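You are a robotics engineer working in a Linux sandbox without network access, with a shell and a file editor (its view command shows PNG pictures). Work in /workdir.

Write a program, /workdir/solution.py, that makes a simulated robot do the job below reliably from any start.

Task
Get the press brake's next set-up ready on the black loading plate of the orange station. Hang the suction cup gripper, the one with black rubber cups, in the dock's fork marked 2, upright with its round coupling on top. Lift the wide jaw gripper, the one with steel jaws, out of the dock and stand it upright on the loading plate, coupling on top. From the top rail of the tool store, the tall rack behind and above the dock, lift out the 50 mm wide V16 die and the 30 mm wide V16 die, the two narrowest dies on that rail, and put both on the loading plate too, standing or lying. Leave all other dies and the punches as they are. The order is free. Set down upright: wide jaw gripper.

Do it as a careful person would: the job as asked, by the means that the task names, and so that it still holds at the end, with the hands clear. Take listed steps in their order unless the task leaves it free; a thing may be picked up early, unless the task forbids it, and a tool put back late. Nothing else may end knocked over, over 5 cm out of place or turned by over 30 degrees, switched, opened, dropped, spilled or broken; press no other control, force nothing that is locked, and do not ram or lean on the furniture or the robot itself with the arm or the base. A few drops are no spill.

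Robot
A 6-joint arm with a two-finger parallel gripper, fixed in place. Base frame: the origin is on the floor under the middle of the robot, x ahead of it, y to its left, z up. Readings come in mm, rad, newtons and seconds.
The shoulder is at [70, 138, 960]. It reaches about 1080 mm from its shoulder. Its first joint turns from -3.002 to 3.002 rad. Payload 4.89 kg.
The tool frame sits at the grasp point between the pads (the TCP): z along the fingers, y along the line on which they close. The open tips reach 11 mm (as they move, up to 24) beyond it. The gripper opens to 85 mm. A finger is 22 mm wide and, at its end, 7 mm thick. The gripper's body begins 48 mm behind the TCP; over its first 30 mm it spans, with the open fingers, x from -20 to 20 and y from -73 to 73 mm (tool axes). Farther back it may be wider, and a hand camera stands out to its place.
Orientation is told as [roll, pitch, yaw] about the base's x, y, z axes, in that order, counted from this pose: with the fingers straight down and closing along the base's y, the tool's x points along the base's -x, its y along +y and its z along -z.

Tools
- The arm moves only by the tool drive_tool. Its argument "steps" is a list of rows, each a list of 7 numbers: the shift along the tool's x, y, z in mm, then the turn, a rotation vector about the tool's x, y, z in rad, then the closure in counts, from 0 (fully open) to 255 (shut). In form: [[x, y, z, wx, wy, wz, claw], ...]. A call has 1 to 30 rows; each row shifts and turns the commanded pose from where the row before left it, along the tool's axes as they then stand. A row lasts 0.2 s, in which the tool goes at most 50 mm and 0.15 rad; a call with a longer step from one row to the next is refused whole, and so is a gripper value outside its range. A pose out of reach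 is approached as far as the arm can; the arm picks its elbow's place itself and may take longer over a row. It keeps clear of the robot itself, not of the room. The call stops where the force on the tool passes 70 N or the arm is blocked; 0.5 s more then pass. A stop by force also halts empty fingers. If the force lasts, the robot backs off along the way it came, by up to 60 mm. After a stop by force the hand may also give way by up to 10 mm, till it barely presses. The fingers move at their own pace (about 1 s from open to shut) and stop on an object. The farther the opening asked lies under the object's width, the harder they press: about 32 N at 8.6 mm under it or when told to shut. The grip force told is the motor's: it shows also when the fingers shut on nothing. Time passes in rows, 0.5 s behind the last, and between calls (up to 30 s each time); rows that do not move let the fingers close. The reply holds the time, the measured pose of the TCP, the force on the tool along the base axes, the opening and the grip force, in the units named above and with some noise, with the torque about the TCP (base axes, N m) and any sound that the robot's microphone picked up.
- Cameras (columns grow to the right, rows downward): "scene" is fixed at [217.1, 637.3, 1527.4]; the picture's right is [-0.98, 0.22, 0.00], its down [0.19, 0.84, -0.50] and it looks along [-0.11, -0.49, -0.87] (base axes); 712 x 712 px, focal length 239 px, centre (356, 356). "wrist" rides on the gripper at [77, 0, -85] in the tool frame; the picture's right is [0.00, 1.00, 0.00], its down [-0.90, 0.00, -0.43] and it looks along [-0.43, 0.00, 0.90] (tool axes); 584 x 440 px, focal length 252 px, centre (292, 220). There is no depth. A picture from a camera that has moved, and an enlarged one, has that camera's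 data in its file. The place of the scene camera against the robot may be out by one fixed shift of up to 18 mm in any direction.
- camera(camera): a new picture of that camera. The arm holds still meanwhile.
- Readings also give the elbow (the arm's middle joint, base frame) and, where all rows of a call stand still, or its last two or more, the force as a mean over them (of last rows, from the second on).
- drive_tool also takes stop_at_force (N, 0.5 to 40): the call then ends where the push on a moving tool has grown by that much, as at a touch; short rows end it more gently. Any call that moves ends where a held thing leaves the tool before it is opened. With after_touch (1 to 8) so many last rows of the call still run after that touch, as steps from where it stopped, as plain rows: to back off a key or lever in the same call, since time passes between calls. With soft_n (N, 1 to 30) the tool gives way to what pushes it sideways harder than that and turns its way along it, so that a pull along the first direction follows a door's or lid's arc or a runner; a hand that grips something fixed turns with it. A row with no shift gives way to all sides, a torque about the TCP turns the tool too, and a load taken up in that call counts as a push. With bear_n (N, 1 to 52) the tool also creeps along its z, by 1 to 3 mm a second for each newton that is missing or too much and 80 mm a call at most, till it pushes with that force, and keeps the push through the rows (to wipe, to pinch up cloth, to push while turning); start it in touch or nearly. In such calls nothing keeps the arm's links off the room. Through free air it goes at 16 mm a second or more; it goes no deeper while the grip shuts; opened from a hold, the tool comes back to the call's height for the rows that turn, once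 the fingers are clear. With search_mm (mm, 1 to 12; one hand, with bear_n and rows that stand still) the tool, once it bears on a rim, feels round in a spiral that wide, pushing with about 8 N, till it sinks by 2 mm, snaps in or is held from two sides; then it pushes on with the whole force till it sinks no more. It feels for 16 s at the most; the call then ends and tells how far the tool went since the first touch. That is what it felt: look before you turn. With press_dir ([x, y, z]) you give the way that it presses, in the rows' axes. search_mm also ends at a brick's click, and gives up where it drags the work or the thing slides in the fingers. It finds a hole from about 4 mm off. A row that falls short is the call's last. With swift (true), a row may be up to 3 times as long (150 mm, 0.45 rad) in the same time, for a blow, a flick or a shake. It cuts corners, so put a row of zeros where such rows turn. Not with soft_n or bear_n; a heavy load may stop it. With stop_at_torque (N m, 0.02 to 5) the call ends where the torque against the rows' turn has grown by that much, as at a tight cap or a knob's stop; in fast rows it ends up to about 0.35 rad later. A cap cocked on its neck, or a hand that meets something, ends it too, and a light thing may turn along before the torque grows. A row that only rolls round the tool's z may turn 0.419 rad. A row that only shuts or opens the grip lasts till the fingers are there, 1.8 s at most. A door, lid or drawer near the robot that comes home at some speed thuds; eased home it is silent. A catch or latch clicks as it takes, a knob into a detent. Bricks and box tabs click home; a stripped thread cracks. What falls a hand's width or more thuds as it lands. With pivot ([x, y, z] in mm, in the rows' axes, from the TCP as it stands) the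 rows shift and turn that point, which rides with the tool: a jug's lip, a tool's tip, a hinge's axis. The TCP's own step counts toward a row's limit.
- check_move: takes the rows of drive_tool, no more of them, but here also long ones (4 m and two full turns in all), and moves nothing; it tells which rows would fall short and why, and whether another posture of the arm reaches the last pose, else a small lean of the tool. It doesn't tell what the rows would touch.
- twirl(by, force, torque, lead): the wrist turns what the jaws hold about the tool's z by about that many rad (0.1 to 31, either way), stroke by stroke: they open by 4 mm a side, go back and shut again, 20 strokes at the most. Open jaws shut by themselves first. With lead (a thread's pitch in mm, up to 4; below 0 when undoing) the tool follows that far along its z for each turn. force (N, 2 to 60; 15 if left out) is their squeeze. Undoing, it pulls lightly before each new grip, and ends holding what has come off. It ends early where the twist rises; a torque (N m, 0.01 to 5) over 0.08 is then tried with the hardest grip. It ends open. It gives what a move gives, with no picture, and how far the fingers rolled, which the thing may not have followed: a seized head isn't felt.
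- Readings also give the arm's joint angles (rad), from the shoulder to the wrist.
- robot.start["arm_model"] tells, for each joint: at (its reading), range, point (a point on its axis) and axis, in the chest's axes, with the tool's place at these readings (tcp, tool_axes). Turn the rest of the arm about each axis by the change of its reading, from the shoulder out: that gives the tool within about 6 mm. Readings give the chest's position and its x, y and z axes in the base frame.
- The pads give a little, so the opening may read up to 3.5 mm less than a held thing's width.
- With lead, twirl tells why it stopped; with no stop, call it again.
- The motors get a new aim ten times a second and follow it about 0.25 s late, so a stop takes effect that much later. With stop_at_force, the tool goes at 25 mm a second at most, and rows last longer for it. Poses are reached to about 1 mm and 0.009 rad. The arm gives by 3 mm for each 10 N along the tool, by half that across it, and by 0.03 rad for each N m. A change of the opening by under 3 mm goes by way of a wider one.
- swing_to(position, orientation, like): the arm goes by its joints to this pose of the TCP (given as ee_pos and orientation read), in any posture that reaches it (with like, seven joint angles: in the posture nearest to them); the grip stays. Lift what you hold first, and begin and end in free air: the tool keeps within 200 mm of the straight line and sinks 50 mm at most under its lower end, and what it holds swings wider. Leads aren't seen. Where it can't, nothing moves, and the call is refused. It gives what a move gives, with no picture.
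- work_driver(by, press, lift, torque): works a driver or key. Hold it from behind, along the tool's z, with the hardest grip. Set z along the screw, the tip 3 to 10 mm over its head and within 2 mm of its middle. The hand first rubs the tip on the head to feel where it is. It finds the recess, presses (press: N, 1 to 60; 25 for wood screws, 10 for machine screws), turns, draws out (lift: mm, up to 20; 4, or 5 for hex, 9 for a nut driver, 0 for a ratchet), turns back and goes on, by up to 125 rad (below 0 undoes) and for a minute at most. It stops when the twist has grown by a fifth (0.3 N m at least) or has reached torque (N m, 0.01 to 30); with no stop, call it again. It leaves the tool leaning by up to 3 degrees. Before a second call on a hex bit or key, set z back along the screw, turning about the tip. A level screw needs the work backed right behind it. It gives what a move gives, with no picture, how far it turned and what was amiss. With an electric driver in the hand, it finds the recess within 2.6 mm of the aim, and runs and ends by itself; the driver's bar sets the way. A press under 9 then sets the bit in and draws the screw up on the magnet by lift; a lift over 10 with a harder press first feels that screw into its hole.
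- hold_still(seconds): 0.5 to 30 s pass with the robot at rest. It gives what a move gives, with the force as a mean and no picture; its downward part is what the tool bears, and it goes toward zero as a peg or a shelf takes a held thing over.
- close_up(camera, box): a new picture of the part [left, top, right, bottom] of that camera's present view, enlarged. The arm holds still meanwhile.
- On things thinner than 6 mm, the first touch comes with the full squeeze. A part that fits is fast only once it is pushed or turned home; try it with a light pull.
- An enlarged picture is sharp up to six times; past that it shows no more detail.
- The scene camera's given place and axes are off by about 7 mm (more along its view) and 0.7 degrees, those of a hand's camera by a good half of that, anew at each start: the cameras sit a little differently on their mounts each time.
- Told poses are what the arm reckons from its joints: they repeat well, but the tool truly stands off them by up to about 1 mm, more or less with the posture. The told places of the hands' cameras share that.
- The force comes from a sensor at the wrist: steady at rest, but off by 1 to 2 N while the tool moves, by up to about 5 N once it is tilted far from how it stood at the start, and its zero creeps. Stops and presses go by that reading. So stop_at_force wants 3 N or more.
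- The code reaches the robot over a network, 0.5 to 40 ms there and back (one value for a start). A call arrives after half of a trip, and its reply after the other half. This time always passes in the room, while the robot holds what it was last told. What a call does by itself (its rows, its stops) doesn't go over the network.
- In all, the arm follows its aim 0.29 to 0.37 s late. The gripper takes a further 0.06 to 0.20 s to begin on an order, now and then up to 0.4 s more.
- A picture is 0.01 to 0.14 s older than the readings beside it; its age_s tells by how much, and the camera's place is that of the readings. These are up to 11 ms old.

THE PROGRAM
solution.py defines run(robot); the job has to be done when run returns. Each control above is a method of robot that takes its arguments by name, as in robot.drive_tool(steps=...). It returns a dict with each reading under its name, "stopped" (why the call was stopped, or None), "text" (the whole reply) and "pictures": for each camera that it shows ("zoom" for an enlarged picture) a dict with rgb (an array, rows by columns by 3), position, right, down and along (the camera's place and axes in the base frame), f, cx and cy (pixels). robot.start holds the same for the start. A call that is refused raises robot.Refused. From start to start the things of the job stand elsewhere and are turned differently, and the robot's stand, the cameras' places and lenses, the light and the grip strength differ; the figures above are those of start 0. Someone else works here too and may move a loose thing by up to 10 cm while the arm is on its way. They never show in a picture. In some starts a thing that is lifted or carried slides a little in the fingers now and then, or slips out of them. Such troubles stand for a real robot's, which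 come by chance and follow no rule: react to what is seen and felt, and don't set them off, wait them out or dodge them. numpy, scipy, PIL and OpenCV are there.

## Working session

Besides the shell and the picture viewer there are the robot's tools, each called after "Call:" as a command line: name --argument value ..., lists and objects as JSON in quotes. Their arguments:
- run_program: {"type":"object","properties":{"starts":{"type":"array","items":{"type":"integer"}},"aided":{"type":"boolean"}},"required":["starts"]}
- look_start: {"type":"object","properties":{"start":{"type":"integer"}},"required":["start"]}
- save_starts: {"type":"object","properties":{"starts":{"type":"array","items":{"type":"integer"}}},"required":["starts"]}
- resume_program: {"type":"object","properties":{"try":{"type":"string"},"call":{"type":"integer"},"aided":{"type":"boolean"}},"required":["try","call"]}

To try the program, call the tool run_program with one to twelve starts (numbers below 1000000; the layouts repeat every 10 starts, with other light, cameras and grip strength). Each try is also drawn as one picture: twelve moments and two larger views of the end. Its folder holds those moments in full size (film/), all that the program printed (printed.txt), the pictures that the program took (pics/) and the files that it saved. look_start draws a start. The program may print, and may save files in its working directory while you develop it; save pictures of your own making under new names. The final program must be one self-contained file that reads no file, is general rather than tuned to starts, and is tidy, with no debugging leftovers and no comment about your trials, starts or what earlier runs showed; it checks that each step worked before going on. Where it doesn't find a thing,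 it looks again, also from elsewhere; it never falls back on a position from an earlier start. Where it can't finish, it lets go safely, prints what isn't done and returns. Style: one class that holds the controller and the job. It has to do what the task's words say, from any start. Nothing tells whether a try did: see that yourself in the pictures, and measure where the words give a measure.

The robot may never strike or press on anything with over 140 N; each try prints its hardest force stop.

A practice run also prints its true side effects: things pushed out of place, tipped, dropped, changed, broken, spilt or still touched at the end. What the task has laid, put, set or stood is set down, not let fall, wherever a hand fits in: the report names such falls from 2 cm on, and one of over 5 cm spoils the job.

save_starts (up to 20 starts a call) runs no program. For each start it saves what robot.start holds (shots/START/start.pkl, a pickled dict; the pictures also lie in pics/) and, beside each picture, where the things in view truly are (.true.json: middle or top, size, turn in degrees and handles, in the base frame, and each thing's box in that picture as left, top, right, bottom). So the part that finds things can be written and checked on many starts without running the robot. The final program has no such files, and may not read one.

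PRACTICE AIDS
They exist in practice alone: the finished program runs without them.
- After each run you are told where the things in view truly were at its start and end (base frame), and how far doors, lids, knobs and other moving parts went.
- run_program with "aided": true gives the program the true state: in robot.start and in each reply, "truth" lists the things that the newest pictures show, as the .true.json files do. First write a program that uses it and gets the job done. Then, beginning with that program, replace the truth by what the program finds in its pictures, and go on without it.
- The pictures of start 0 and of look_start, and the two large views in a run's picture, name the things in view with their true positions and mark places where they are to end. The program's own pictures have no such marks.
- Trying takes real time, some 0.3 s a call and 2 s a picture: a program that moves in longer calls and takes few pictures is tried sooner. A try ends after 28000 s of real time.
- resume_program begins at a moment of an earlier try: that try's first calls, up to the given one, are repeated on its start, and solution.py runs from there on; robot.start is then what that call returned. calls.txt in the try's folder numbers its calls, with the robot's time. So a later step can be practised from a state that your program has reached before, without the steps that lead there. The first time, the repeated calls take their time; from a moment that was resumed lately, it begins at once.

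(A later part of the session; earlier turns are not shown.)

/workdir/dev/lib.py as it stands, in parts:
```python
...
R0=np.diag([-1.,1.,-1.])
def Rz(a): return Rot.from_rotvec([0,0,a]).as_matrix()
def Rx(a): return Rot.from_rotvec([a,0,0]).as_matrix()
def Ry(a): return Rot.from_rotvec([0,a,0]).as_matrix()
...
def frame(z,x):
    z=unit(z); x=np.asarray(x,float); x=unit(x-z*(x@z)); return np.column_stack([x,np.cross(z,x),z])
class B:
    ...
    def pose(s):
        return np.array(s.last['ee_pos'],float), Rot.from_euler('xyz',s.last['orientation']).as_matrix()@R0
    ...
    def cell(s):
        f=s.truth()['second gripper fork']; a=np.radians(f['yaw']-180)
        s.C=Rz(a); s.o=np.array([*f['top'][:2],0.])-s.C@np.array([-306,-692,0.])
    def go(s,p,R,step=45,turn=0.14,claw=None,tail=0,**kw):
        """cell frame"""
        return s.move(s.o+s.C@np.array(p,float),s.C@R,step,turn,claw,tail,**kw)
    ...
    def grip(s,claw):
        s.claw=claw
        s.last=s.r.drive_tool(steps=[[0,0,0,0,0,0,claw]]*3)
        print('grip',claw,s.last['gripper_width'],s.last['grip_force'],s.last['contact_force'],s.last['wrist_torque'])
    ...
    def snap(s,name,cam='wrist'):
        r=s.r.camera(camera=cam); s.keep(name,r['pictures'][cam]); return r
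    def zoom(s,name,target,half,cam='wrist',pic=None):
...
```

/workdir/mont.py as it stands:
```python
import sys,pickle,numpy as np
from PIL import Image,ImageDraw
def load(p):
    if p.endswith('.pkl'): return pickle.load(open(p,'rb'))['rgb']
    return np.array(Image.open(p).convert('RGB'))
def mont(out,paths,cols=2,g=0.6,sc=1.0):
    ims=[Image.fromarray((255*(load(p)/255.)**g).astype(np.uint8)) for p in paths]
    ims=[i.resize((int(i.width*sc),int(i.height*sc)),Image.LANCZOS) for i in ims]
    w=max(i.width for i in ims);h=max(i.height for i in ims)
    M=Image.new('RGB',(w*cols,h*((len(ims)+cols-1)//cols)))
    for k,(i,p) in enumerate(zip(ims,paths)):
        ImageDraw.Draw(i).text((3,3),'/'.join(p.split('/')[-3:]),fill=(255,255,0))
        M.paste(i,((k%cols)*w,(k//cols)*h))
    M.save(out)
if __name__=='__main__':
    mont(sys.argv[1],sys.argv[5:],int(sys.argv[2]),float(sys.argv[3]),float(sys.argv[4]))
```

View /workdir/v/m1.png

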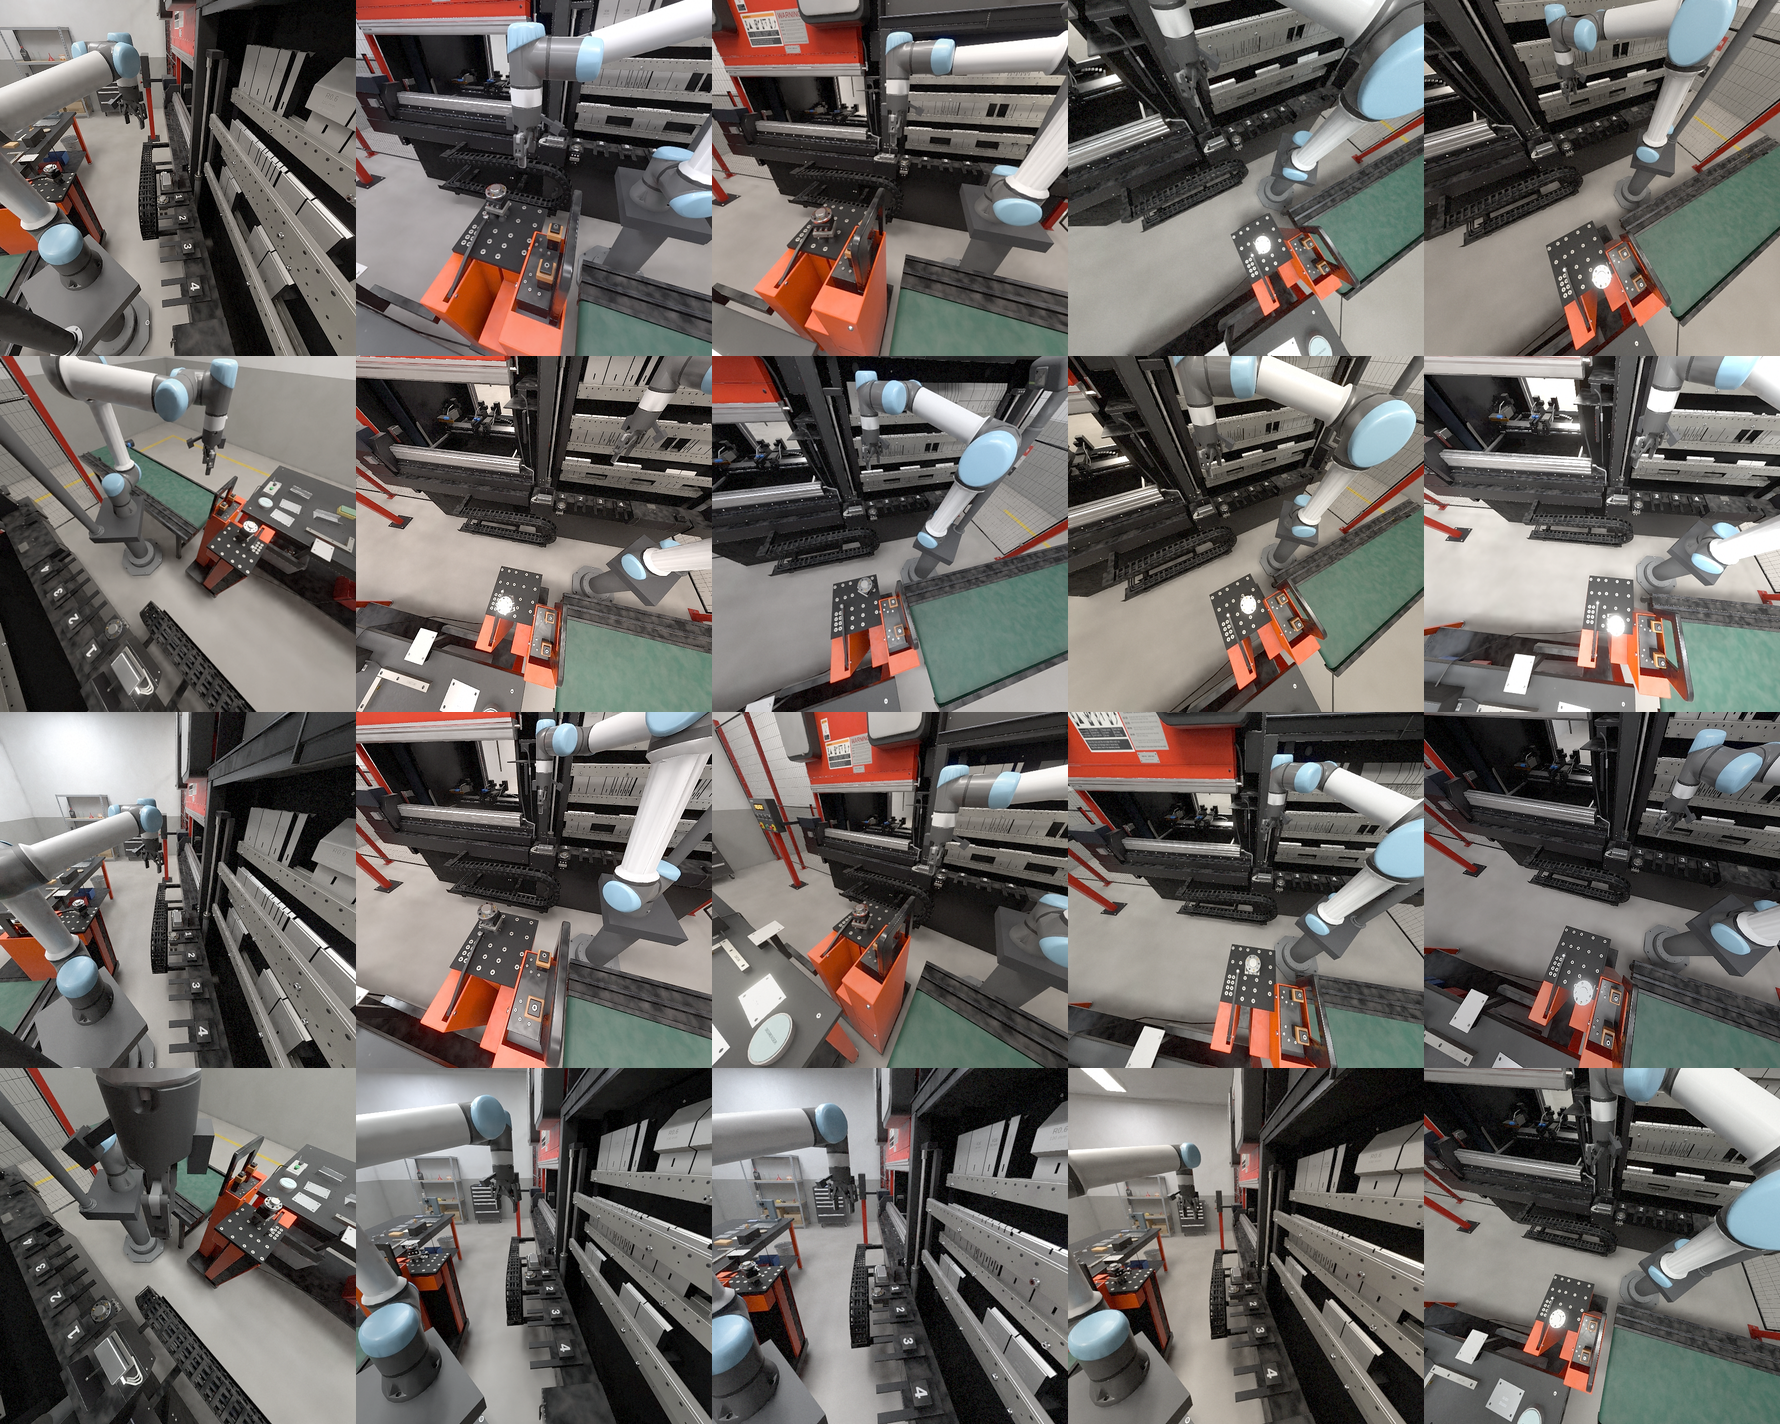

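```bash
cd /workdir; cat >> dev/lib.py <<'E'
    # ---- kinematics (base frame)
    LIM=np.array([[-2.967,2.967],[-1.658,1.954],[0.035,2.862],[-1.152,4.765],[-2.967,2.967],[-3.054,3.054]])
    def q(s): return np.delete(np.array(s.last['joint angles'],float),2)
    @staticmethod
    def fk(q):
        A=Rz(q[0]); ph=q[1]+q[2]-q[3]
        w=np.array([425*np.sin(q[1])+392*np.sin(q[1]+q[2])+100*np.cos(ph),134,425*np.cos(q[1])+392*np.cos(q[1]+q[2])-100*np.sin(ph)])
        R=A@Ry(ph)@Rx(np.pi/2-q[4])@R0@Rz(q[5])
        return np.array([60,0,960.])+A@w+242*R[:,2],R
    @staticmethod
    def ik(p,R,flip=False):
        W=p-242*R[:,2]-[60,0,960]; r2=W[0]**2+W[1]**2-134**2
        if r2<=0: return None
        r=np.sqrt(r2); q1=np.arctan2(W[1],W[0])-np.arctan2(134,r)
        ph,a,c=Rot.from_matrix(Rz(-q1)@R@R0).as_euler('YXZ')
        q5=np.pi/2-a;q6=-c
        if flip: ph+=np.pi; q5=-q5; q6=(q6+2*np.pi)%(2*np.pi)-np.pi
        x=r-100*np.cos(ph); z=W[2]+100*np.sin(ph)
        c3=(x*x+z*z-425**2-392**2)/(2*425*392)
        if abs(c3)>1: return None
        q3=np.arccos(c3); q2=np.arctan2(x,z)-np.arctan2(392*np.sin(q3),425+392*c3)
        q4=(q2+q3-ph+1.3)%(2*np.pi)-1.3
        return np.array([q1,q2,q3,q4,q5,q6])
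    def jgo(s,p,R,step=45,turn=0.14,claw=None):
        if claw is not None: s.claw=claw
        P=s.o+s.C@np.array(p,float); RR=s.C@R
        q1=s.ik(P,RR); q0=s.ik(*s.pose())
        assert q1 is not None and (q1>s.LIM[:,0]).all() and (q1<s.LIM[:,1]).all(), q1
        n=2
        while True:
            T=[s.fk(q0+(q1-q0)*k/n) for k in range(n+1)]
            rows=[[*(a[1].T@(b[0]-a[0])),*Rot.from_matrix(a[1].T@b[1]).as_rotvec(),s.claw] for a,b in zip(T,T[1:])]
            A=np.array(rows)
            if np.linalg.norm(A[:,:3],axis=1).max()<step and np.linalg.norm(A[:,3:6],axis=1).max()<turn: break
            n+=1
        for i in range(0,len(rows),30):
            s.last=s.r.drive_tool(steps=[[float(v) for v in r] for r in rows[i:i+30]])
            if s.last['stopped']: break
        s.p,s.R=s.pose()
        print('jgo',np.round(s.C.T@(s.p-s.o),1),'err',(s.p-P).round(1),Rot.from_matrix(s.R.T@RR).as_rotvec().round(3),'q',s.q(),(s.q()-q1).round(3),'F',s.last['contact_force'],'T',s.last['wrist_torque'],'w',s.last['gripper_width'],'t',s.last['clock'],s.last['stopped'])
    def dies(s):
        for t in s.last['truth']:
            if 'centre' in t and 'size' in t and (t['centre'][2]>1300 or t['centre'][2]<830 and 'die' in t['name'] and (s.C.T@(t['centre']-s.o))[1]>-500):
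                print('   truth',t['name'],t['size'],(s.C.T@(np.array(t['centre'])-s.o)).round(1),t['yaw'],t['tilt'])
    def rest(s,n=3):
        s.last=s.r.drive_tool(steps=[[0,0,0,0,0,0,s.claw]]*n); s.p,s.R=s.pose()
        print('rest',np.round(s.C.T@(s.p-s.o),1),'F',(s.C.T@s.last['contact_force']).round(1),'T',(s.C.T@s.last['wrist_torque']).round(2),'w',s.last['gripper_width'],s.last['grip_force'])
E
cat > dev/e3.py <<'E'
def run(robot):
    b=B(robot); b.cell()
    H=frame([0,-1,0],[0,0,-1])
    b.jgo([-416,-800,1420],H)
    for c in (40,80,120,160,200,230,255,0,125):
        b.grip(c)
    b.go([-416,-960,1420],H); b.snap('d0'); b.rest()
    b.go([-416,-1028,1420],H,step=10,stop_at_force=8); b.rest(); b.snap('d1')
    b.grip(255); b.rest(); b.snap('d2')
    for z in (1425,1430,1440,1450,1460):
        b.go([-416,-1028,z],H,step=5); b.rest()
    b.last=b.snap('d3'); b.dies()
    b.go([-416,-850,1460],H,step=20); b.rest()
    b.last=b.snap('d4'); b.dies()
    b.zoom('d5',[-416,-862,1420],50,'scene')
    D=frame([0,0,-1],[-1,0,0])
    b.jgo([-300,-550,1200],frame([0,0,-1],[-0.6,0.8,0]),step=30,turn=0.1); b.rest()
    b.jgo([40,-70,1000],D,step=30,turn=0.1); b.rest(); b.snap('d6')
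    b.go([40,-70,850],D,step=20); b.rest()
    b.go([40,-70,815],D,step=2,stop_at_force=6); b.rest(); b.snap('d7')
    b.grip(125)
    b.go([40,-70,950],D,step=20); b.last=b.snap('d8'); b.dies()
    b.zoom('d9',[40,-70,814],45,'scene')
    b.jgo([-355,-800,1420],H)
    b.last=b.snap('e0'); b.dies()
E
cat dev/lib.py dev/e3.py > solution.py
```

```text
(no output)
```

Call:
run_program --starts '[2]' --aided true

```text
start 2: the program crashed; ended at 44 s after 30 calls; force stops 0; side effects: top die is still touched; picture: runs/006_start2/film.png
truly, at the start (base frame, mm): suction cup gripper middle [725.0, 314.0, 867.0], turned -163.0 degrees; second gripper fork top [394.0, -432.0, 668.0], turned 180.0 degrees; wide jaw gripper middle [545.0, -432.0, 735.0], turned -180.0 degrees; black loading plate top [700.0, 260.0, 800.0], turned 180.0 degrees; vee-sixteen die middle [345.0, -780.0, 1415.0], turned 180.0 degrees; vee-sixteen die middle [284.0, -780.0, 1415.0], turned 180.0 degrees; tool lift middle [57.0, -687.0, 1129.0], slid to -0.0 (shut 0.0, open 420.0); vee-twenty die middle [346.0, -780.0, 1151.0], turned 180.0 degrees; vee-twenty die middle [207.0, -780.0, 1151.0], turned 180.0 degrees; vee-twenty die middle [423.0, -780.0, 1151.0], turned 180.0 degrees; vee-twenty die middle [426.0, -780.0, 892.0], turned 180.0 degrees; vee-twenty die middle [147.0, -780.0, 892.0], turned 180.0 degrees; vee-sixteen die middle [139.0, -780.0, 1151.0], turned 180.0 degrees; vee-twenty die middle [526.0, -780.0, 1151.0], turned 180.0 degrees
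truly, at the end (base frame, mm): suction cup gripper middle [725.0, 314.0, 867.0], turned -163.0 degrees; second gripper fork top [394.0, -432.0, 668.0], turned 180.0 degrees; wide jaw gripper middle [545.0, -432.0, 735.0], turned -180.0 degrees; black loading plate top [700.0, 260.0, 800.0], turned 180.0 degrees; vee-sixteen die middle [345.0, -780.0, 1415.0], turned 180.0 degrees; vee-sixteen die middle [284.0, -780.0, 1455.0], turned 179.0 degrees; vee-sixteen die middle [422.0, -780.0, 1415.0], turned 180.0 degrees; gooseneck punch middle [137.0, -769.0, 1415.0], turned 180.0 degrees; vee-sixteen die middle [525.0, -780.0, 1415.0], turned 180.0 degrees; vee-twenty die middle [285.0, -780.0, 1151.0], turned 180.0 degrees; vee-twenty die middle [310.0, -780.0, 1151.0], turned 180.0 degrees; vee-twenty die middle [255.0, -780.0, 1151.0], turned 180.0 degrees; vee-twenty die middle [230.0, -780.0, 1151.0], turned 180.0 degrees; vee-twenty die middle [346.0, -780.0, 1151.0], turned 180.0 degrees; vee-twenty die middle [207.0, -780.0, 1151.0], turned 180.0 degrees; vee-twenty die middle [423.0, -780.0, 1151.0], turned 180.0 degrees
truly, parts that move: tool lift slides from 0 (shut) to 420 (open) mm: -0 at the start, -0 to -0 on the way, -0 at the end
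 0.002] F [0.3, -2.4, -7.8] T [0.28, 0.04, -0.02] w 30.0 34.8 t 33.2 None []
rest [ -416.3 -1028.   1423.4] F [ 0.2 -2.4 -7.9] T [ 0.27  0.03 -0.01] w 30.0 34.9
move-> [ -415.7 -1027.9  1431.4] err [0.3 0.1 1.4] [-0.007  0.003  0.003] q [-1.401, 0.398, 0.0, 1.225, 3.197, 1.747, -0.002] F [0.0, -2.1, -7.8] T [0.24, 0.03, 0.0] w 30.0 35.0 t 35.5 None []
rest [ -415.6 -1028.3  1431.4] F [ 0.3 -2.5 -7.7] T [ 0.29  0.06 -0.02] w 30.0 34.9
move-> [ -416.5 -1028.4  1439.7] err [-0.5 -0.4 -0.3] [ 0.001 -0.001  0.001] q [-1.407, 0.394, 0.0, 1.206, 3.171, 1.733, -0.002] F [0.3, -2.6, -7.7] T [0.27, 0.06, -0.02] w 30.0 34.8 t 37.9 None []
rest [ -416.5 -1028.4  1439.7] F [ 0.2 -2.3 -7.8] T [ 0.28  0.06 -0.01] w 30.0 35.0
move-> [ -415.8 -1028.2  1449.8] err [ 0.2 -0.2 -0.2] [ 0.002  0.002 -0.003] q [-1.405, 0.396, 0.0, 1.182, 3.15, 1.733, 0.003] F [0.4, -2.3, -8.3] T [0.21, 0.06, -0.07] w 30.0 34.6 t 40.5 None []
rest [ -415.9 -1028.2  1449.9] F [ 0.2 -2.5 -8. ] T [ 0.26  0.06 -0.02] w 30.0 35.0
move-> [ -415.8 -1028.   1460.2] err [0.2 0.  0.2] [-0.007 -0.003 -0.003] q [-1.401, 0.396, 0.0, 1.152, 3.117, 1.747, 0.003] F [0.4, -2.5, -7.8] T [0.3, 0.06, -0.06] w 30.0 34.6 t 43.0 None []
rest [ -415.9 -1027.9  1460.4] F [ 0.6 -2.6 -7.9] T [ 0.3   0.06 -0.09] w 30.0 34.5
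   truth vee-sixteen die [50.0, 28.0, 160.0] [ -355. -1040.  1415.] 180.0 0
   truth vee-sixteen die [30.0, 28.0, 160.0] [ -416. -1040.  1455.] 179.0 0
   truth vee-sixteen die [100.0, 28.0, 160.0] [ -278. -1040.  1415.] 180.0 0
   truth gooseneck punch [100.0, 50.0, 160.0] [ -563. -1029.  1415.] 180.0 0
   truth vee-sixteen die [100.0, 28.0, 160.0] [ -175. -1040.  1415.] 180.0 0
Traceback (most recent call last):
  File "solution.py", line 122, in run
    b.go([-416,-850,1460],H,step=20); b.rest()
    ~~~~^^^^^^^^^^^^^^^^^^^^^^^^^^^^
  File "solution.py", line 26, in go
    return s.move(s.o+s.C@np.array(p,float),s.C@R,step,turn,claw,tail,**kw)
           ~~~~~~^^^^^^^^^^^^^^^^^^^^^^^^^^^^^^^^^^^^^^^^^^^^^^^^^^^^^^^^^^
  File "solution.py", line 29, in move
    p0,Ra=s.pose()
          ~~~~~~^^
  File "solution.py", line 16, in pose
    return np.array(s.last['ee_pos'],float), Rot.from_euler('xyz',s.last['orientation']).as_matrix()@R0
                    ~~~~~~^^^^^^^^^^
KeyError: 'ee_pos'
```

```bash
cd /workdir; head -24 runs/006_start2/printed.txt | cut -c1-260; sed -i "s/r=s.r.camera(camera=cam); s.keep(name,r\['pictures'\]\[cam\]); return r/r=s.r.camera(camera=cam); s.keep(name,r['pictures'][cam]); s.tr=r.get('truth',[]); return r/; s/for t in s.last\['truth'\]:\$/for t in s.tr:/" dev/lib.py; sed -i 's/b.last=b.snap/b.snap/' dev/e3.py; sed -i 's/for c in (40,80,120,160,200,230,255,0,125)/for c in (125,)/; s/for z in (1425,1430,1440,1450,1460)/for z in (1460,)/' dev/e3.py; grep -n "s.tr" dev/lib.py; cat dev/lib.py dev/e3.py > solution.py
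```

```text
jgo [-416.1 -799.6 1420. ] err [-0.1  0.4  0. ] [ 0.005  0.002 -0.   ] q [-1.297 -0.094  1.827  3.307  1.841  0.   ] [-0.003 -0.002  0.002  0.003 -0.007  0.   ] F [0.3, -2.5, 1.4] T [0.17, 0.06, -0.04] w 85.1 t 4.1 None
grip 40 72.6 0.1 [-0.1, -2.3, 1.0] [0.11, 0.07, 0.02]
grip 80 58.5 0.0 [0.3, -2.4, 1.2] [0.14, 0.06, -0.03]
grip 120 45.2 0.0 [0.3, -2.3, 1.2] [0.15, 0.07, -0.01]
grip 160 31.2 0.0 [0.1, -2.4, 1.2] [0.16, 0.06, 0.01]
grip 200 18.2 0.1 [0.4, -2.3, 1.3] [0.17, 0.06, -0.04]
grip 230 8.7 0.0 [0.4, -2.4, 1.3] [0.15, 0.06, -0.03]
grip 255 0.0 28.4 [0.4, -2.5, 1.3] [0.16, 0.06, -0.03]
grip 0 85.1 0.1 [0.4, -2.4, 1.4] [0.18, 0.06, -0.02]
grip 125 43.7 0.1 [0.4, -2.5, 1.6] [0.21, 0.06, -0.02]
move-> [-416.7 -960.2 1419.5] err [-0.7 -0.2 -0.5] [-0.005  0.     0.   ] q [-1.381, 0.246, 0.0, 1.459, 3.276, 1.766, 0.0] F [0.3, -2.3, 1.6] T [0.2, 0.08, -0.04] w 43.7 0.1 t 22.1 None []
rest [-416.6 -960.2 1419.4] F [ 0.6 -2.3  1.9] T [ 0.26  0.06 -0.07] w 43.7 0.0
move-> [ -416.4 -1028.4  1420. ] err [-0.4 -0.4  0. ] [ 0.002 -0.002 -0.   ] q [-1.407, 0.398, 0.0, 1.253, 3.218, 1.733, 0.0] F [0.4, -1.9, 1.2] T [0.15, 0.06, -0.05] w 43.7 0.0 t 27.7 None []
rest [ -416.4 -1028.4  1419.9] F [ 0.5 -2.   1.4] T [ 0.17  0.06 -0.06] w 43.7 0.1
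grip 255 30.0 35.0 [2.5, -2.2, 1.7] [0.14, 0.06, 0.02]
rest [ -415.9 -1028.3  1420. ] F [ 2.7 -2.2  1.9] T [0.16 0.06 0.01] w 30.0 34.7
move-> [ -416.3 -1028.6  1422.6] err [-0.3 -0.6 -2.4] [ 0.002 -0.007  0.   ] q [-1.407, 0.394, 0.0, 1.246, 3.204, 1.733, 0.002] F [0.3, -2.4, -7.8] T [0.28, 0.04, -0.02] w 30.0 34.8 t 33.2 None []
rest [ -416.3 -1028.   1423.4] F [ 0.2 -2.4 -7.9] T [ 0.27  0.03 -0.01] w 30.0 34.9
move-> [ -415.7 -1027.9  1431.4] err [0.3 0.1 1.4] [-0.007  0.003  0.003] q [-1.401, 0.398, 0.0, 1.225, 3.197, 1.747, -0.002] F [0.0, -2.1, -7.8] T [0.24, 0.03, 0.0] w 30.0 35.0 t 35.5 None []
rest [ -415.6 -1028.3  1431.4] F [ 0.3 -2.5 -7.7] T [ 0.29  0.06 -0.02] w 30.0 34.9
move-> [ -416.5 -1028.4  1439.7] err [-0.5 -0.4 -0.3] [ 0.001 -0.001  0.001] q [-1.407, 0.394, 0.0, 1.206, 3.171, 1.733, -0.002] F [0.3, -2.6, -7.7] T [0.27, 0.06, -0.02] w 30.0 34.8 t 37.9 None []
rest [ -416.5 -1028.4  1439.7] F [ 0.2 -2.3 -7.8] T [ 0.28  0.06 -0.01] w 30.0 35.0
move-> [ -415.8 -1028.2  1449.8] err [ 0.2 -0.2 -0.2] [ 0.002  0.002 -0.003] q [-1.405, 0.396, 0.0, 1.182, 3.15, 1.733, 0.003] F [0.4, -2.3, -8.3] T [0.21, 0.06, -0.07] w 30.0 34.6 t 40.5 None []
rest [ -415.9 -1028.2  1449.9] F [ 0.2 -2.5 -8. ] T [ 0.26  0.06 -0.02] w 30.0 35.0
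22:        f=s.truth()['second gripper fork']; a=np.radians(f['yaw']-180)
53:        r=s.r.camera(camera=cam); s.keep(name,r['pictures'][cam]); s.tr=r.get('truth',[]); return r
104:        for t in s.tr:
```

Call:
run_program --starts '[2]' --aided true

```text
start 2: the program ran to its end; ended at 56 s after 36 calls; force stops 0; side effects: none; picture: runs/007_start2/film.png
truly, at the start (base frame, mm): suction cup gripper middle [725.0, 314.0, 867.0], turned -163.0 degrees; second gripper fork top [394.0, -432.0, 668.0], turned 180.0 degrees; wide jaw gripper middle [545.0, -432.0, 735.0], turned -180.0 degrees; black loading plate top [700.0, 260.0, 800.0], turned 180.0 degrees; vee-sixteen die middle [345.0, -780.0, 1415.0], turned 180.0 degrees; vee-sixteen die middle [284.0, -780.0, 1415.0], turned 180.0 degrees; tool lift middle [57.0, -687.0, 1129.0], slid to -0.0 (shut 0.0, open 420.0); vee-twenty die middle [346.0, -780.0, 1151.0], turned 180.0 degrees; vee-twenty die middle [207.0, -780.0, 1151.0], turned 180.0 degrees; vee-twenty die middle [423.0, -780.0, 1151.0], turned 180.0 degrees; vee-twenty die middle [426.0, -780.0, 892.0], turned 180.0 degrees; vee-twenty die middle [147.0, -780.0, 892.0], turned 180.0 degrees; vee-sixteen die middle [139.0, -780.0, 1151.0], turned 180.0 degrees; vee-twenty die middle [526.0, -780.0, 1151.0], turned 180.0 degrees
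truly, at the end (base frame, mm): suction cup gripper middle [725.0, 314.0, 867.0], turned -163.0 degrees; second gripper fork top [394.0, -432.0, 668.0], turned 180.0 degrees; wide jaw gripper middle [545.0, -432.0, 735.0], turned -180.0 degrees; black loading plate top [700.0, 260.0, 800.0], turned 180.0 degrees; vee-sixteen die middle [345.0, -780.0, 1415.0], turned 180.0 degrees; vee-sixteen die middle [735.0, 190.0, 814.0], turned -90.0 degrees; vee-sixteen die middle [422.0, -780.0, 1415.0], turned 180.0 degrees; vee-sixteen die middle [525.0, -780.0, 1415.0], turned 180.0 degrees; gooseneck punch middle [137.0, -769.0, 1415.0], turned 180.0 degrees; vee-twenty die middle [346.0, -780.0, 1151.0], turned 180.0 degrees; vee-twenty die middle [310.0, -780.0, 1151.0], turned 180.0 degrees; vee-twenty die middle [285.0, -780.0, 1151.0], turned 180.0 degrees; vee-twenty die middle [423.0, -780.0, 1151.0], turned 180.0 degrees; vee-twenty die middle [255.0, -780.0, 1151.0], turned 180.0 degrees; vee-twenty die middle [230.0, -780.0, 1151.0], turned 180.0 degrees; vee-twenty die middle [207.0, -780.0, 1151.0], turned 180.0 degrees
truly, parts that move: tool lift slides from 0 (shut) to 420 (open) mm: -0 at the start, -0 to -0 on the way, -0 at the end; thickness feeler arm turns from 0 (shut) to 40 (open) degrees: -0 at the start, -0 to -0 on the way, -0 at the end
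725 -0.7027] [ 0.4224 -0.5725 -0.7027]
jgo [-299.4 -548.6 1202. ] err [0.6 1.4 2. ] [-0.     0.002 -0.003] q [-1.007 -0.145  1.553  1.408  1.571 -0.079] [ 0.004 -0.001 -0.004 -0.006  0.     0.004] F [-0.3, -0.7, -8.9] T [0.08, -0.04, -0.02] w 30.0 t 28.6 None
rest [-299.6 -548.9 1201.7] F [-0.2 -0.2 -8.8] T [ 0.   -0.04 -0.01] w 30.0 35.2
jgo [  40.9  -68.9 1001.8] err [0.9 1.1 1.8] [ 0.004  0.007 -0.002] q [0.082 0.517 1.276 1.799 1.569 0.084] [ 0.    -0.002  0.001  0.005 -0.002  0.002] F [-0.1, -0.4, -9.2] T [0.07, -0.03, -0.01] w 30.0 t 36.0 None
rest [  40.8  -69.2 1001.8] F [-0.2 -0.7 -8.9] T [ 0.11 -0.06 -0.01] w 30.0 34.9
move-> [ 39.2 -70.4 849.9] err [-0.8 -0.4 -0.1] [-0.002 -0.002  0.005] q [0.082, 0.654, 0.0, 1.468, 2.119, 1.573, 0.077] F [-0.1, -0.5, -8.4] T [0.07, -0.03, 0.0] w 30.0 34.6 t 39.6 None []
rest [ 39.1 -70.4 850.1] F [-0.2 -0.3 -8.8] T [ 0.06 -0.03  0.  ] w 30.0 35.0
move-> [ 40.4 -70.2 826.1] err [ 0.4 -0.2 11.1] [-0.002 -0.002 -0.004] q [0.082, 0.688, 0.0, 1.48, 2.166, 1.573, 0.086] F [-0.6, -0.6, -7.1] T [0.1, -0.14, 0.0] w 30.0 34.6 t 44.6 stopped in row 16: the force on the tool changed by as much as was asked; the commanded pose now lies on the row's line, as far along as the tool got []
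rest [ 40.6 -70.1 826.1] F [-0.5 -0.4 -8.5] T [ 0.04 -0.11  0.01] w 30.0 34.8
grip 125 43.7 0.0 [-0.2, -0.2, 0.4] [0.02, 0.01, -0.02]
move-> [ 39.7 -70.4 950.2] err [-0.3 -0.4  0.2] [-0.002 -0.    -0.004] q [0.082, 0.553, 0.0, 1.354, 1.906, 1.573, 0.086] F [-0.3, -0.2, -0.3] T [0.02, -0.03, -0.03] w 43.7 0.0 t 49.7 None []
   truth vee-sixteen die [50.0, 28.0, 160.0] [ -355. -1040.  1415.] 180.0 0
   truth vee-sixteen die [30.0, 28.0, 160.0] [ 35. -70. 814.] -90.0 90
zoom d9 [310, 336, 400, 426] (712, 712, 3) 2316.1 363.9 158.2 [ 0.4224 -0.5725 -0.7027] [ 0.4224 -0.5725 -0.7027]
jgo [-352.2 -804.7 1415.2] err [ 2.8 -4.7 -4.8] [ 0.005 -0.005 -0.004] q [-1.14   0.019  1.728  3.311  1.995  0.007] [-0.001  0.011 -0.001  0.003 -0.008  0.007] F [0.3, -2.2, 1.4] T [0.19, 0.05, -0.02] w 43.7 t 55.9 None
   truth vee-sixteen die [50.0, 28.0, 160.0] [ -355. -1040.  1415.] 180.0 0
   truth vee-sixteen die [30.0, 28.0, 160.0] [ 35. -70. 814.] -90.0 90
   truth vee-sixteen die [100.0, 28.0, 160.0] [ -278. -1040.  1415.] 180.0 0
   truth vee-sixteen die [100.0, 28.0, 160.0] [ -175. -1040.  1415.] 180.0 0
   truth gooseneck punch [100.0, 50.0, 160.0] [ -563. -1029.  1415.] 180.0 0
   truth gooseneck punch [100.0, 50.0, 160.0] [ -666. -1029.  1415.] 180.0 0
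```

```bash
cd /workdir; r=runs/007_start2; python3 mont.py v/m1.png 2 0.5 1.2 $r/d{2,3,4,7,8,9}.pkl; tail -5 $r/calls.txt
```

```text
32 49.7 s camera
33 49.8 s camera
34 49.8 s close_up
35 55.9 s drive_tool
36 56.0 s camera
```

View /workdir/v/m1.png

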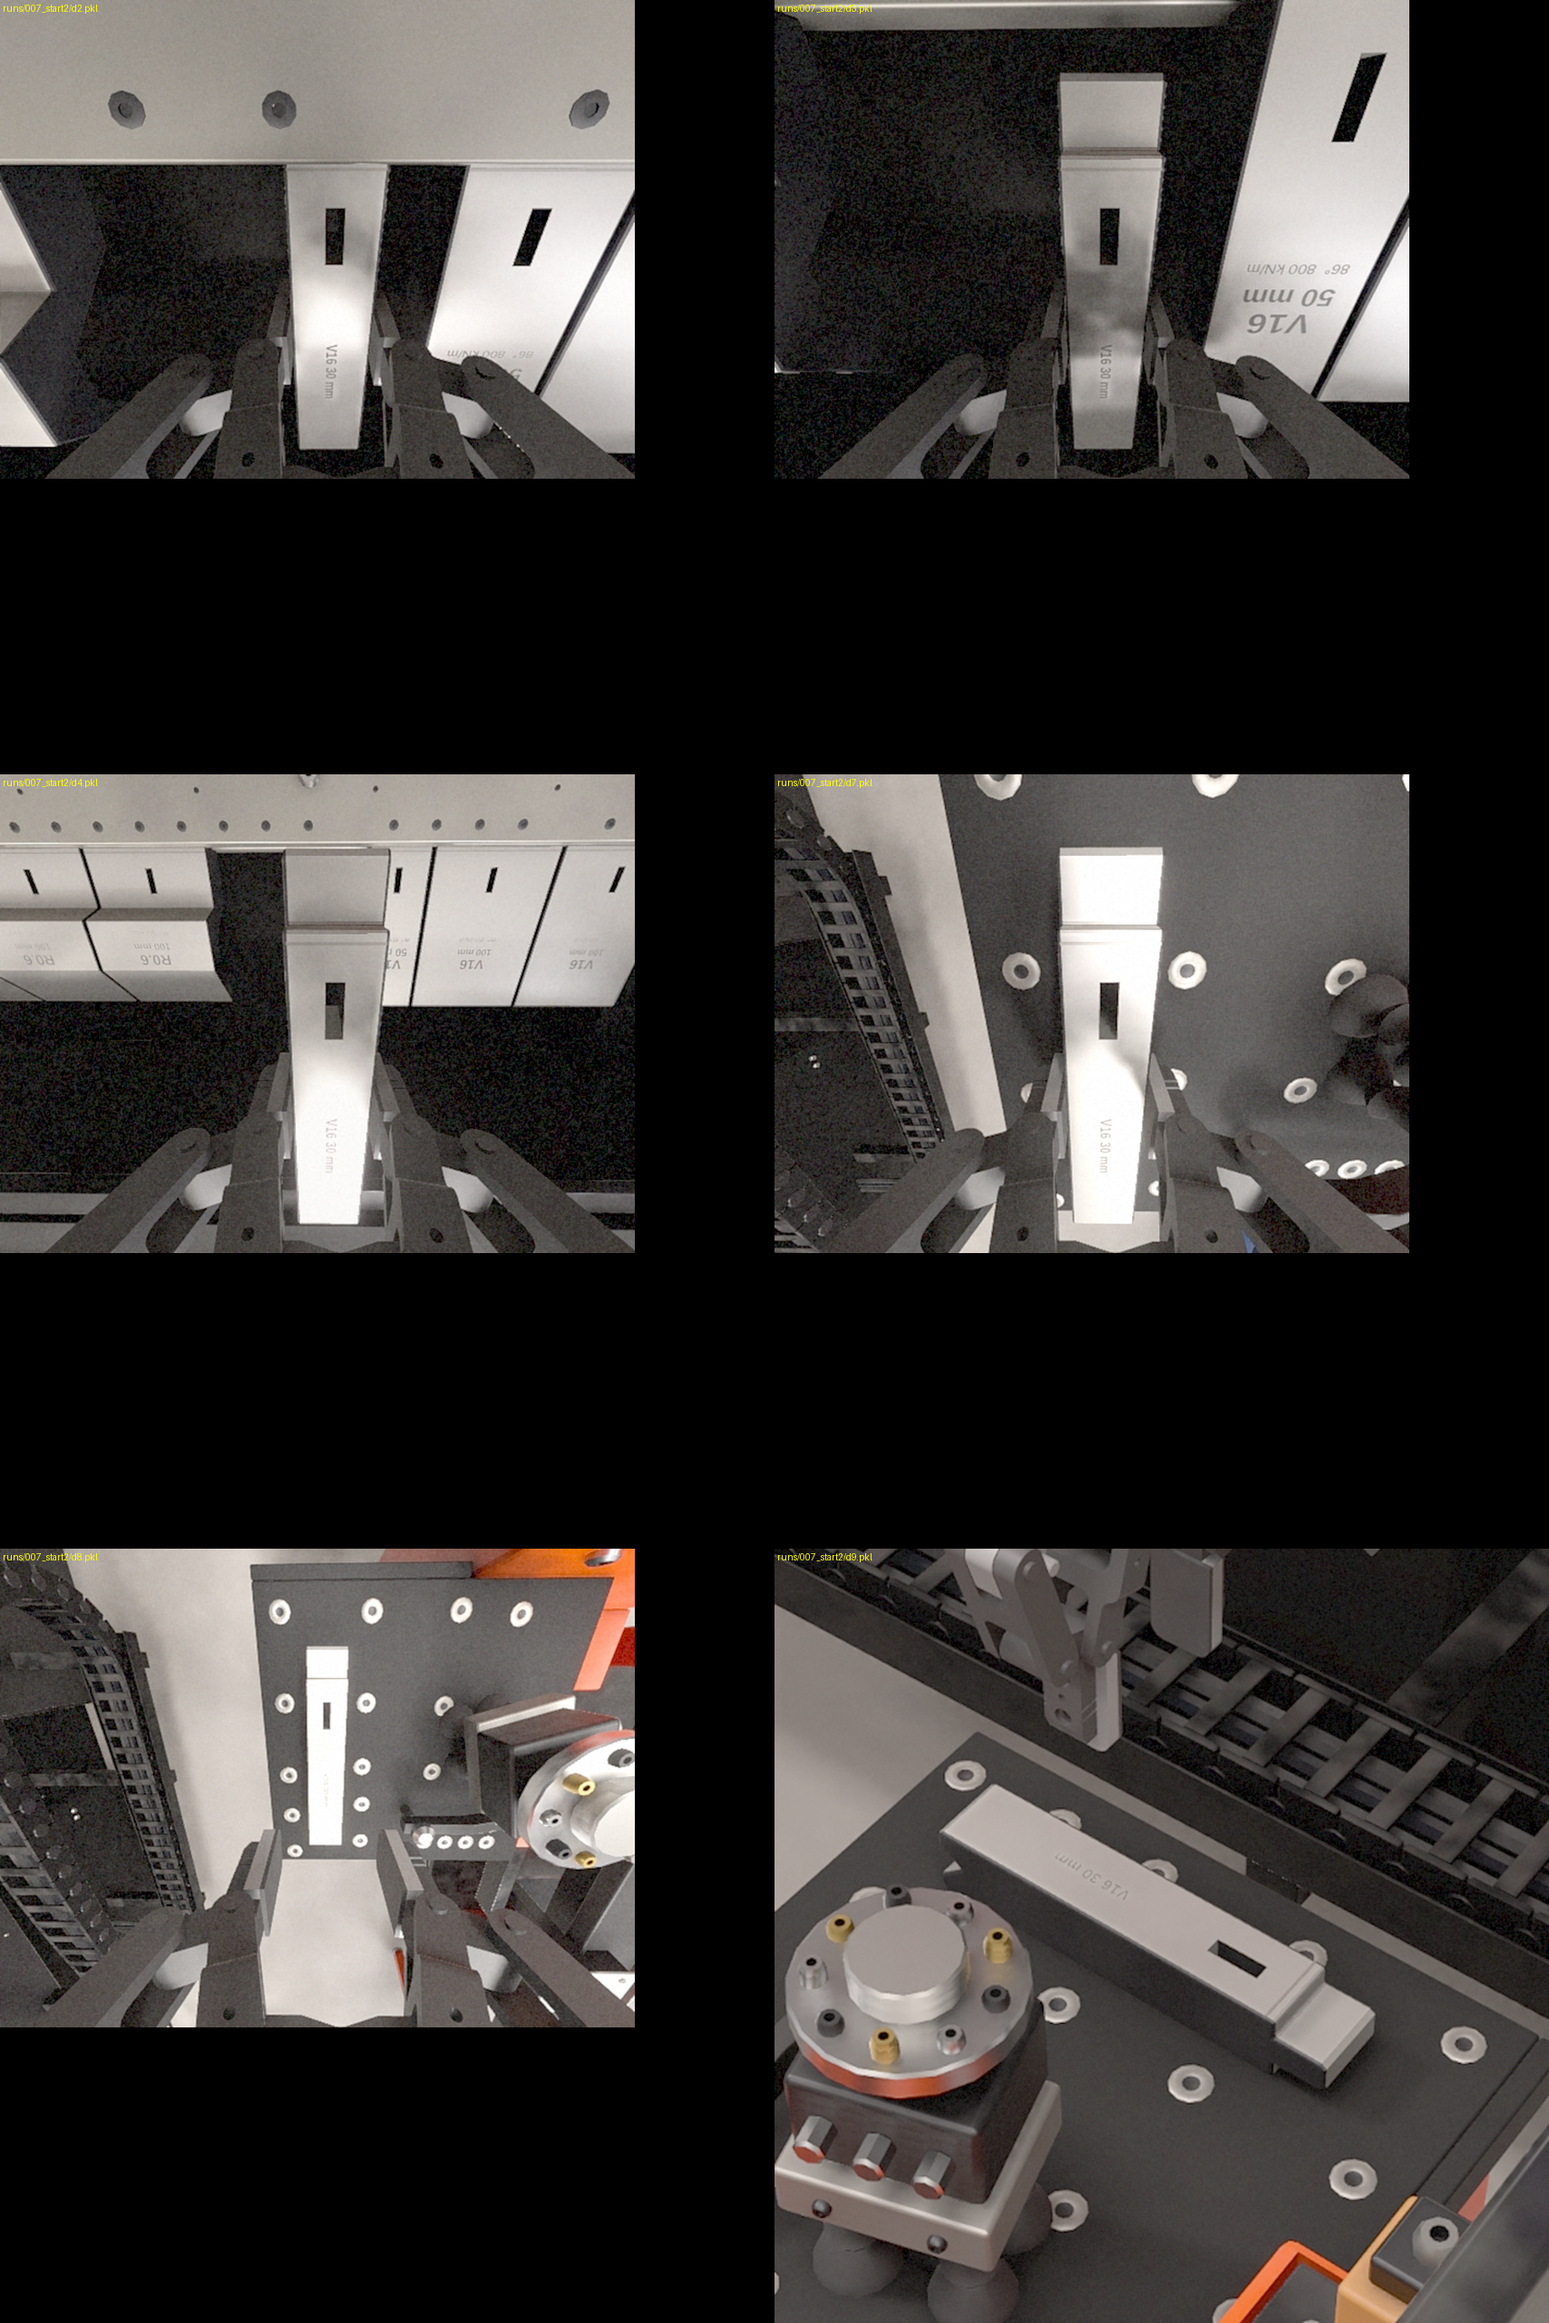

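```bash
cd /workdir; cat > dev/e4.py <<'E'
def run(robot):
    b=B(robot); b.C=np.eye(3); b.o=np.array([700,260,0.])
    H=frame([0,-1,0],[0,0,-1])
    b.go([-350,-960,1373],H,claw=255); b.go([-350,-990,1373],H); b.rest()
    b.go([-350,-1015,1373],H,step=2,stop_at_force=4); b.rest(); b.snap('f0'); b.dies()
    for N in (10,20,35):
        b.last=robot.drive_tool(steps=[[0,0,0,0,0,0,255]]*10,bear_n=N); print(b.last['text'][-300:] if b.last['stopped'] else ''); b.rest()
        for k in range(3):
            b.last=robot.drive_tool(steps=[[0,1,0,0,0,0,255]]*4 if H[0,1]<0 else [[0,-1,0,0,0,0,255]]*4,bear_n=N); b.rest()
        b.snap('f%d'%N); b.dies()
E
cat dev/lib.py dev/e4.py > solution.py
```

```text
(no output)
```

Call:
resume_program --try "007_start2" --call 35 --aided true

```text
start 2: the program ran to its end; ended at 100 s after 33 calls; force stops 0; side effects: top die is still touched; picture: runs/008_start2/film.png
truly, at the start (base frame, mm): suction cup gripper middle [725.0, 314.0, 867.0], turned -163.0 degrees; second gripper fork top [394.0, -432.0, 668.0], turned 180.0 degrees; wide jaw gripper middle [545.0, -432.0, 735.0], turned -180.0 degrees; black loading plate top [700.0, 260.0, 800.0], turned 180.0 degrees; vee-sixteen die middle [345.0, -780.0, 1415.0], turned 180.0 degrees; vee-sixteen die middle [284.0, -780.0, 1415.0], turned 180.0 degrees; tool lift middle [57.0, -687.0, 1129.0], slid to -0.0 (shut 0.0, open 420.0); vee-twenty die middle [346.0, -780.0, 1151.0], turned 180.0 degrees; vee-twenty die middle [207.0, -780.0, 1151.0], turned 180.0 degrees; vee-twenty die middle [423.0, -780.0, 1151.0], turned 180.0 degrees; vee-twenty die middle [426.0, -780.0, 892.0], turned 180.0 degrees; vee-twenty die middle [147.0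, -780.0, 892.0], turned 180.0 degrees; vee-sixteen die middle [139.0, -780.0, 1151.0], turned 180.0 degrees; vee-twenty die middle [526.0, -780.0, 1151.0], turned 180.0 degrees
truly, at the end (base frame, mm): suction cup gripper middle [725.0, 314.0, 867.0], turned -163.0 degrees; second gripper fork top [394.0, -432.0, 668.0], turned 180.0 degrees; wide jaw gripper middle [545.0, -432.0, 735.0], turned -180.0 degrees; black loading plate top [700.0, 260.0, 800.0], turned 180.0 degrees; vee-sixteen die middle [344.0, -786.0, 1416.0], turned -180.0 degrees; vee-sixteen die middle [735.0, 190.0, 814.0], turned -90.0 degrees; vee-sixteen die middle [422.0, -780.0, 1415.0], turned 180.0 degrees; gooseneck punch middle [137.0, -769.0, 1415.0], turned 180.0 degrees; vee-sixteen die middle [525.0, -780.0, 1415.0], turned 180.0 degrees; vee-twenty die middle [310.0, -780.0, 1151.0], turned 180.0 degrees; vee-twenty die middle [346.0, -780.0, 1151.0], turned 180.0 degrees; vee-twenty die middle [285.0, -780.0, 1151.0], turned 180.0 degrees; vee-twenty die middle [255.0, -780.0, 1151.0], turned 180.0 degrees; vee-twenty die middle [230.0, -780.0, 1151.0], turned 180.0 degrees; vee-twenty die middle [423.0, -780.0, 1151.0], turned 180.0 degrees; vee-twenty die middle [207.0, -780.0, 1151.0], turned 180.0 degrees
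truly, parts that move: tool lift slides from 0 (shut) to 420 (open) mm: -0 at the start, -0 to -0 on the way, -0 at the end; thickness feeler arm turns from 0 (shut) to 40 (open) degrees: -0 at the start, -0 to -0 on the way, -0 at the end
0 27.8
   truth vee-sixteen die [50.0, 28.0, 160.0] [ -355. -1041.  1415.] 180.0 0
   truth vee-sixteen die [30.0, 28.0, 160.0] [ 35. -70. 814.] -90.0 90
   truth vee-sixteen die [100.0, 28.0, 160.0] [ -278. -1040.  1415.] 180.0 0
   truth vee-sixteen die [100.0, 28.0, 160.0] [ -175. -1040.  1415.] 180.0 0
   truth gooseneck punch [100.0, 50.0, 160.0] [ -563. -1029.  1415.] 180.0 0

rest [ -349.5 -1002.6  1373.9] F [0.  8.9 1.5] T [0.32 0.09 0.01] w 0.0 24.5
rest [ -349.8 -1002.6  1374.1] F [ 5.5 10.1  1.2] T [0.32 0.05 0.16] w 0.0 24.7
rest [ -353.1 -1002.6  1374.3] F [ 7.5 10.   1.5] T [0.25 0.04 0.1 ] w 0.0 24.9
rest [ -357.9 -1002.6  1374.7] F [7.5 9.9 1.5] T [0.27 0.04 0.15] w 0.0 24.9
   truth vee-sixteen die [50.0, 28.0, 160.0] [ -356. -1041.  1415.] -180.0 0
   truth vee-sixteen die [30.0, 28.0, 160.0] [ 35. -70. 814.] -90.0 90
   truth vee-sixteen die [100.0, 28.0, 160.0] [ -278. -1040.  1415.] 180.0 0
   truth vee-sixteen die [100.0, 28.0, 160.0] [ -175. -1040.  1415.] 180.0 0
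   truth gooseneck punch [100.0, 50.0, 160.0] [ -563. -1029.  1415.] 180.0 0

rest [ -358.1 -1003.5  1377.2] F [ 7.7 19.   1.1] T [0.41 0.01 0.14] w 0.0 24.7
rest [ -359.9 -1003.5  1377.3] F [12.  18.3  2.4] T [ 0.37 -0.06  0.22] w 0.0 25.6
rest [ -362.4 -1003.6  1377.1] F [13.5 21.6  2.4] T [ 0.44 -0.08  0.31] w 0.0 24.9
rest [ -366.6 -1003.5  1377.2] F [12.6 19.4  2.7] T [ 0.43 -0.06  0.24] w 0.0 25.0
   truth vee-sixteen die [50.0, 28.0, 160.0] [ -356. -1046.  1416.] -180.0 5
   truth vee-sixteen die [30.0, 28.0, 160.0] [ 35. -70. 814.] -90.0 90
   truth vee-sixteen die [100.0, 28.0, 160.0] [ -278. -1040.  1415.] 180.0 0
   truth vee-sixteen die [100.0, 28.0, 160.0] [ -175. -1040.  1415.] 180.0 0
   truth gooseneck punch [100.0, 50.0, 160.0] [ -563. -1029.  1415.] 180.0 0

rest [ -366.7 -1003.7  1377.4] F [11.7 36.2 -0.4] T [ 0.61 -0.05  0.21] w 0.0 24.8
rest [ -367.5 -1003.7  1377.3] F [20.2 33.7  1. ] T [ 0.59 -0.17  0.42] w 0.0 25.1
rest [ -371.3 -1003.7  1377.9] F [19.9 34.1  1.4] T [ 0.63 -0.15  0.42] w 0.0 25.2
rest [ -375.5 -1003.7  1378.1] F [19.7 34.5  2.1] T [ 0.61 -0.15  0.47] w 0.0 24.8
   truth vee-sixteen die [50.0, 28.0, 160.0] [ -356. -1046.  1416.] -180.0 5
   truth vee-sixteen die [30.0, 28.0, 160.0] [ 35. -70. 814.] -90.0 90
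   truth vee-sixteen die [100.0, 28.0, 160.0] [ -278. -1040.  1415.] 180.0 0
   truth gooseneck punch [100.0, 50.0, 160.0] [ -563. -1029.  1415.] 180.0 0
   truth vee-sixteen die [100.0, 28.0, 160.0] [ -175. -1040.  1415.] 180.0 0
```

```bash
cd /workdir; cat > dev/e4.py <<'E'
def run(robot):
    b=B(robot); b.C=np.eye(3); b.o=np.array([700,260,0.])
    a=np.radians(25)
    H=frame([np.sin(a),-np.cos(a),0],[0,0,-1])
    tip=np.array([0,42.5,11.])
    def at(x,y,z=1382): return np.array([x,y,z])-H@tip
    b.go(at(-325,-940),H,claw=0); b.go(at(-325,-1015),H,step=15); b.go(at(-325,-1018),H); b.rest(); b.snap('f0')
    b.go(at(-325,-1035),H,step=1,stop_at_force=3); b.rest(); b.snap('f1'); b.dies()
    pd=[float(v) for v in H.T@[0,-1,0]]
    N=6
    for k in range(14):
        st=[float(v) for v in H.T@[-0.5 if k<10 else -1,0,0]]
        b.last=robot.drive_tool(steps=[st+[0,0,0,0]]*3+[[0]*7]*2,bear_n=N,press_dir=pd)
        p,R=b.pose()
        print(k,(p+R@tip-b.o).round(1),b.last['contact_force'],b.last['gripper_width'],b.last['stopped'],b.last['clock'])
        if k in (4,7,9,13):
            b.snap('g%d'%k); b.dies()
E
cat dev/lib.py dev/e4.py > solution.py
```

```text
(no output)
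```

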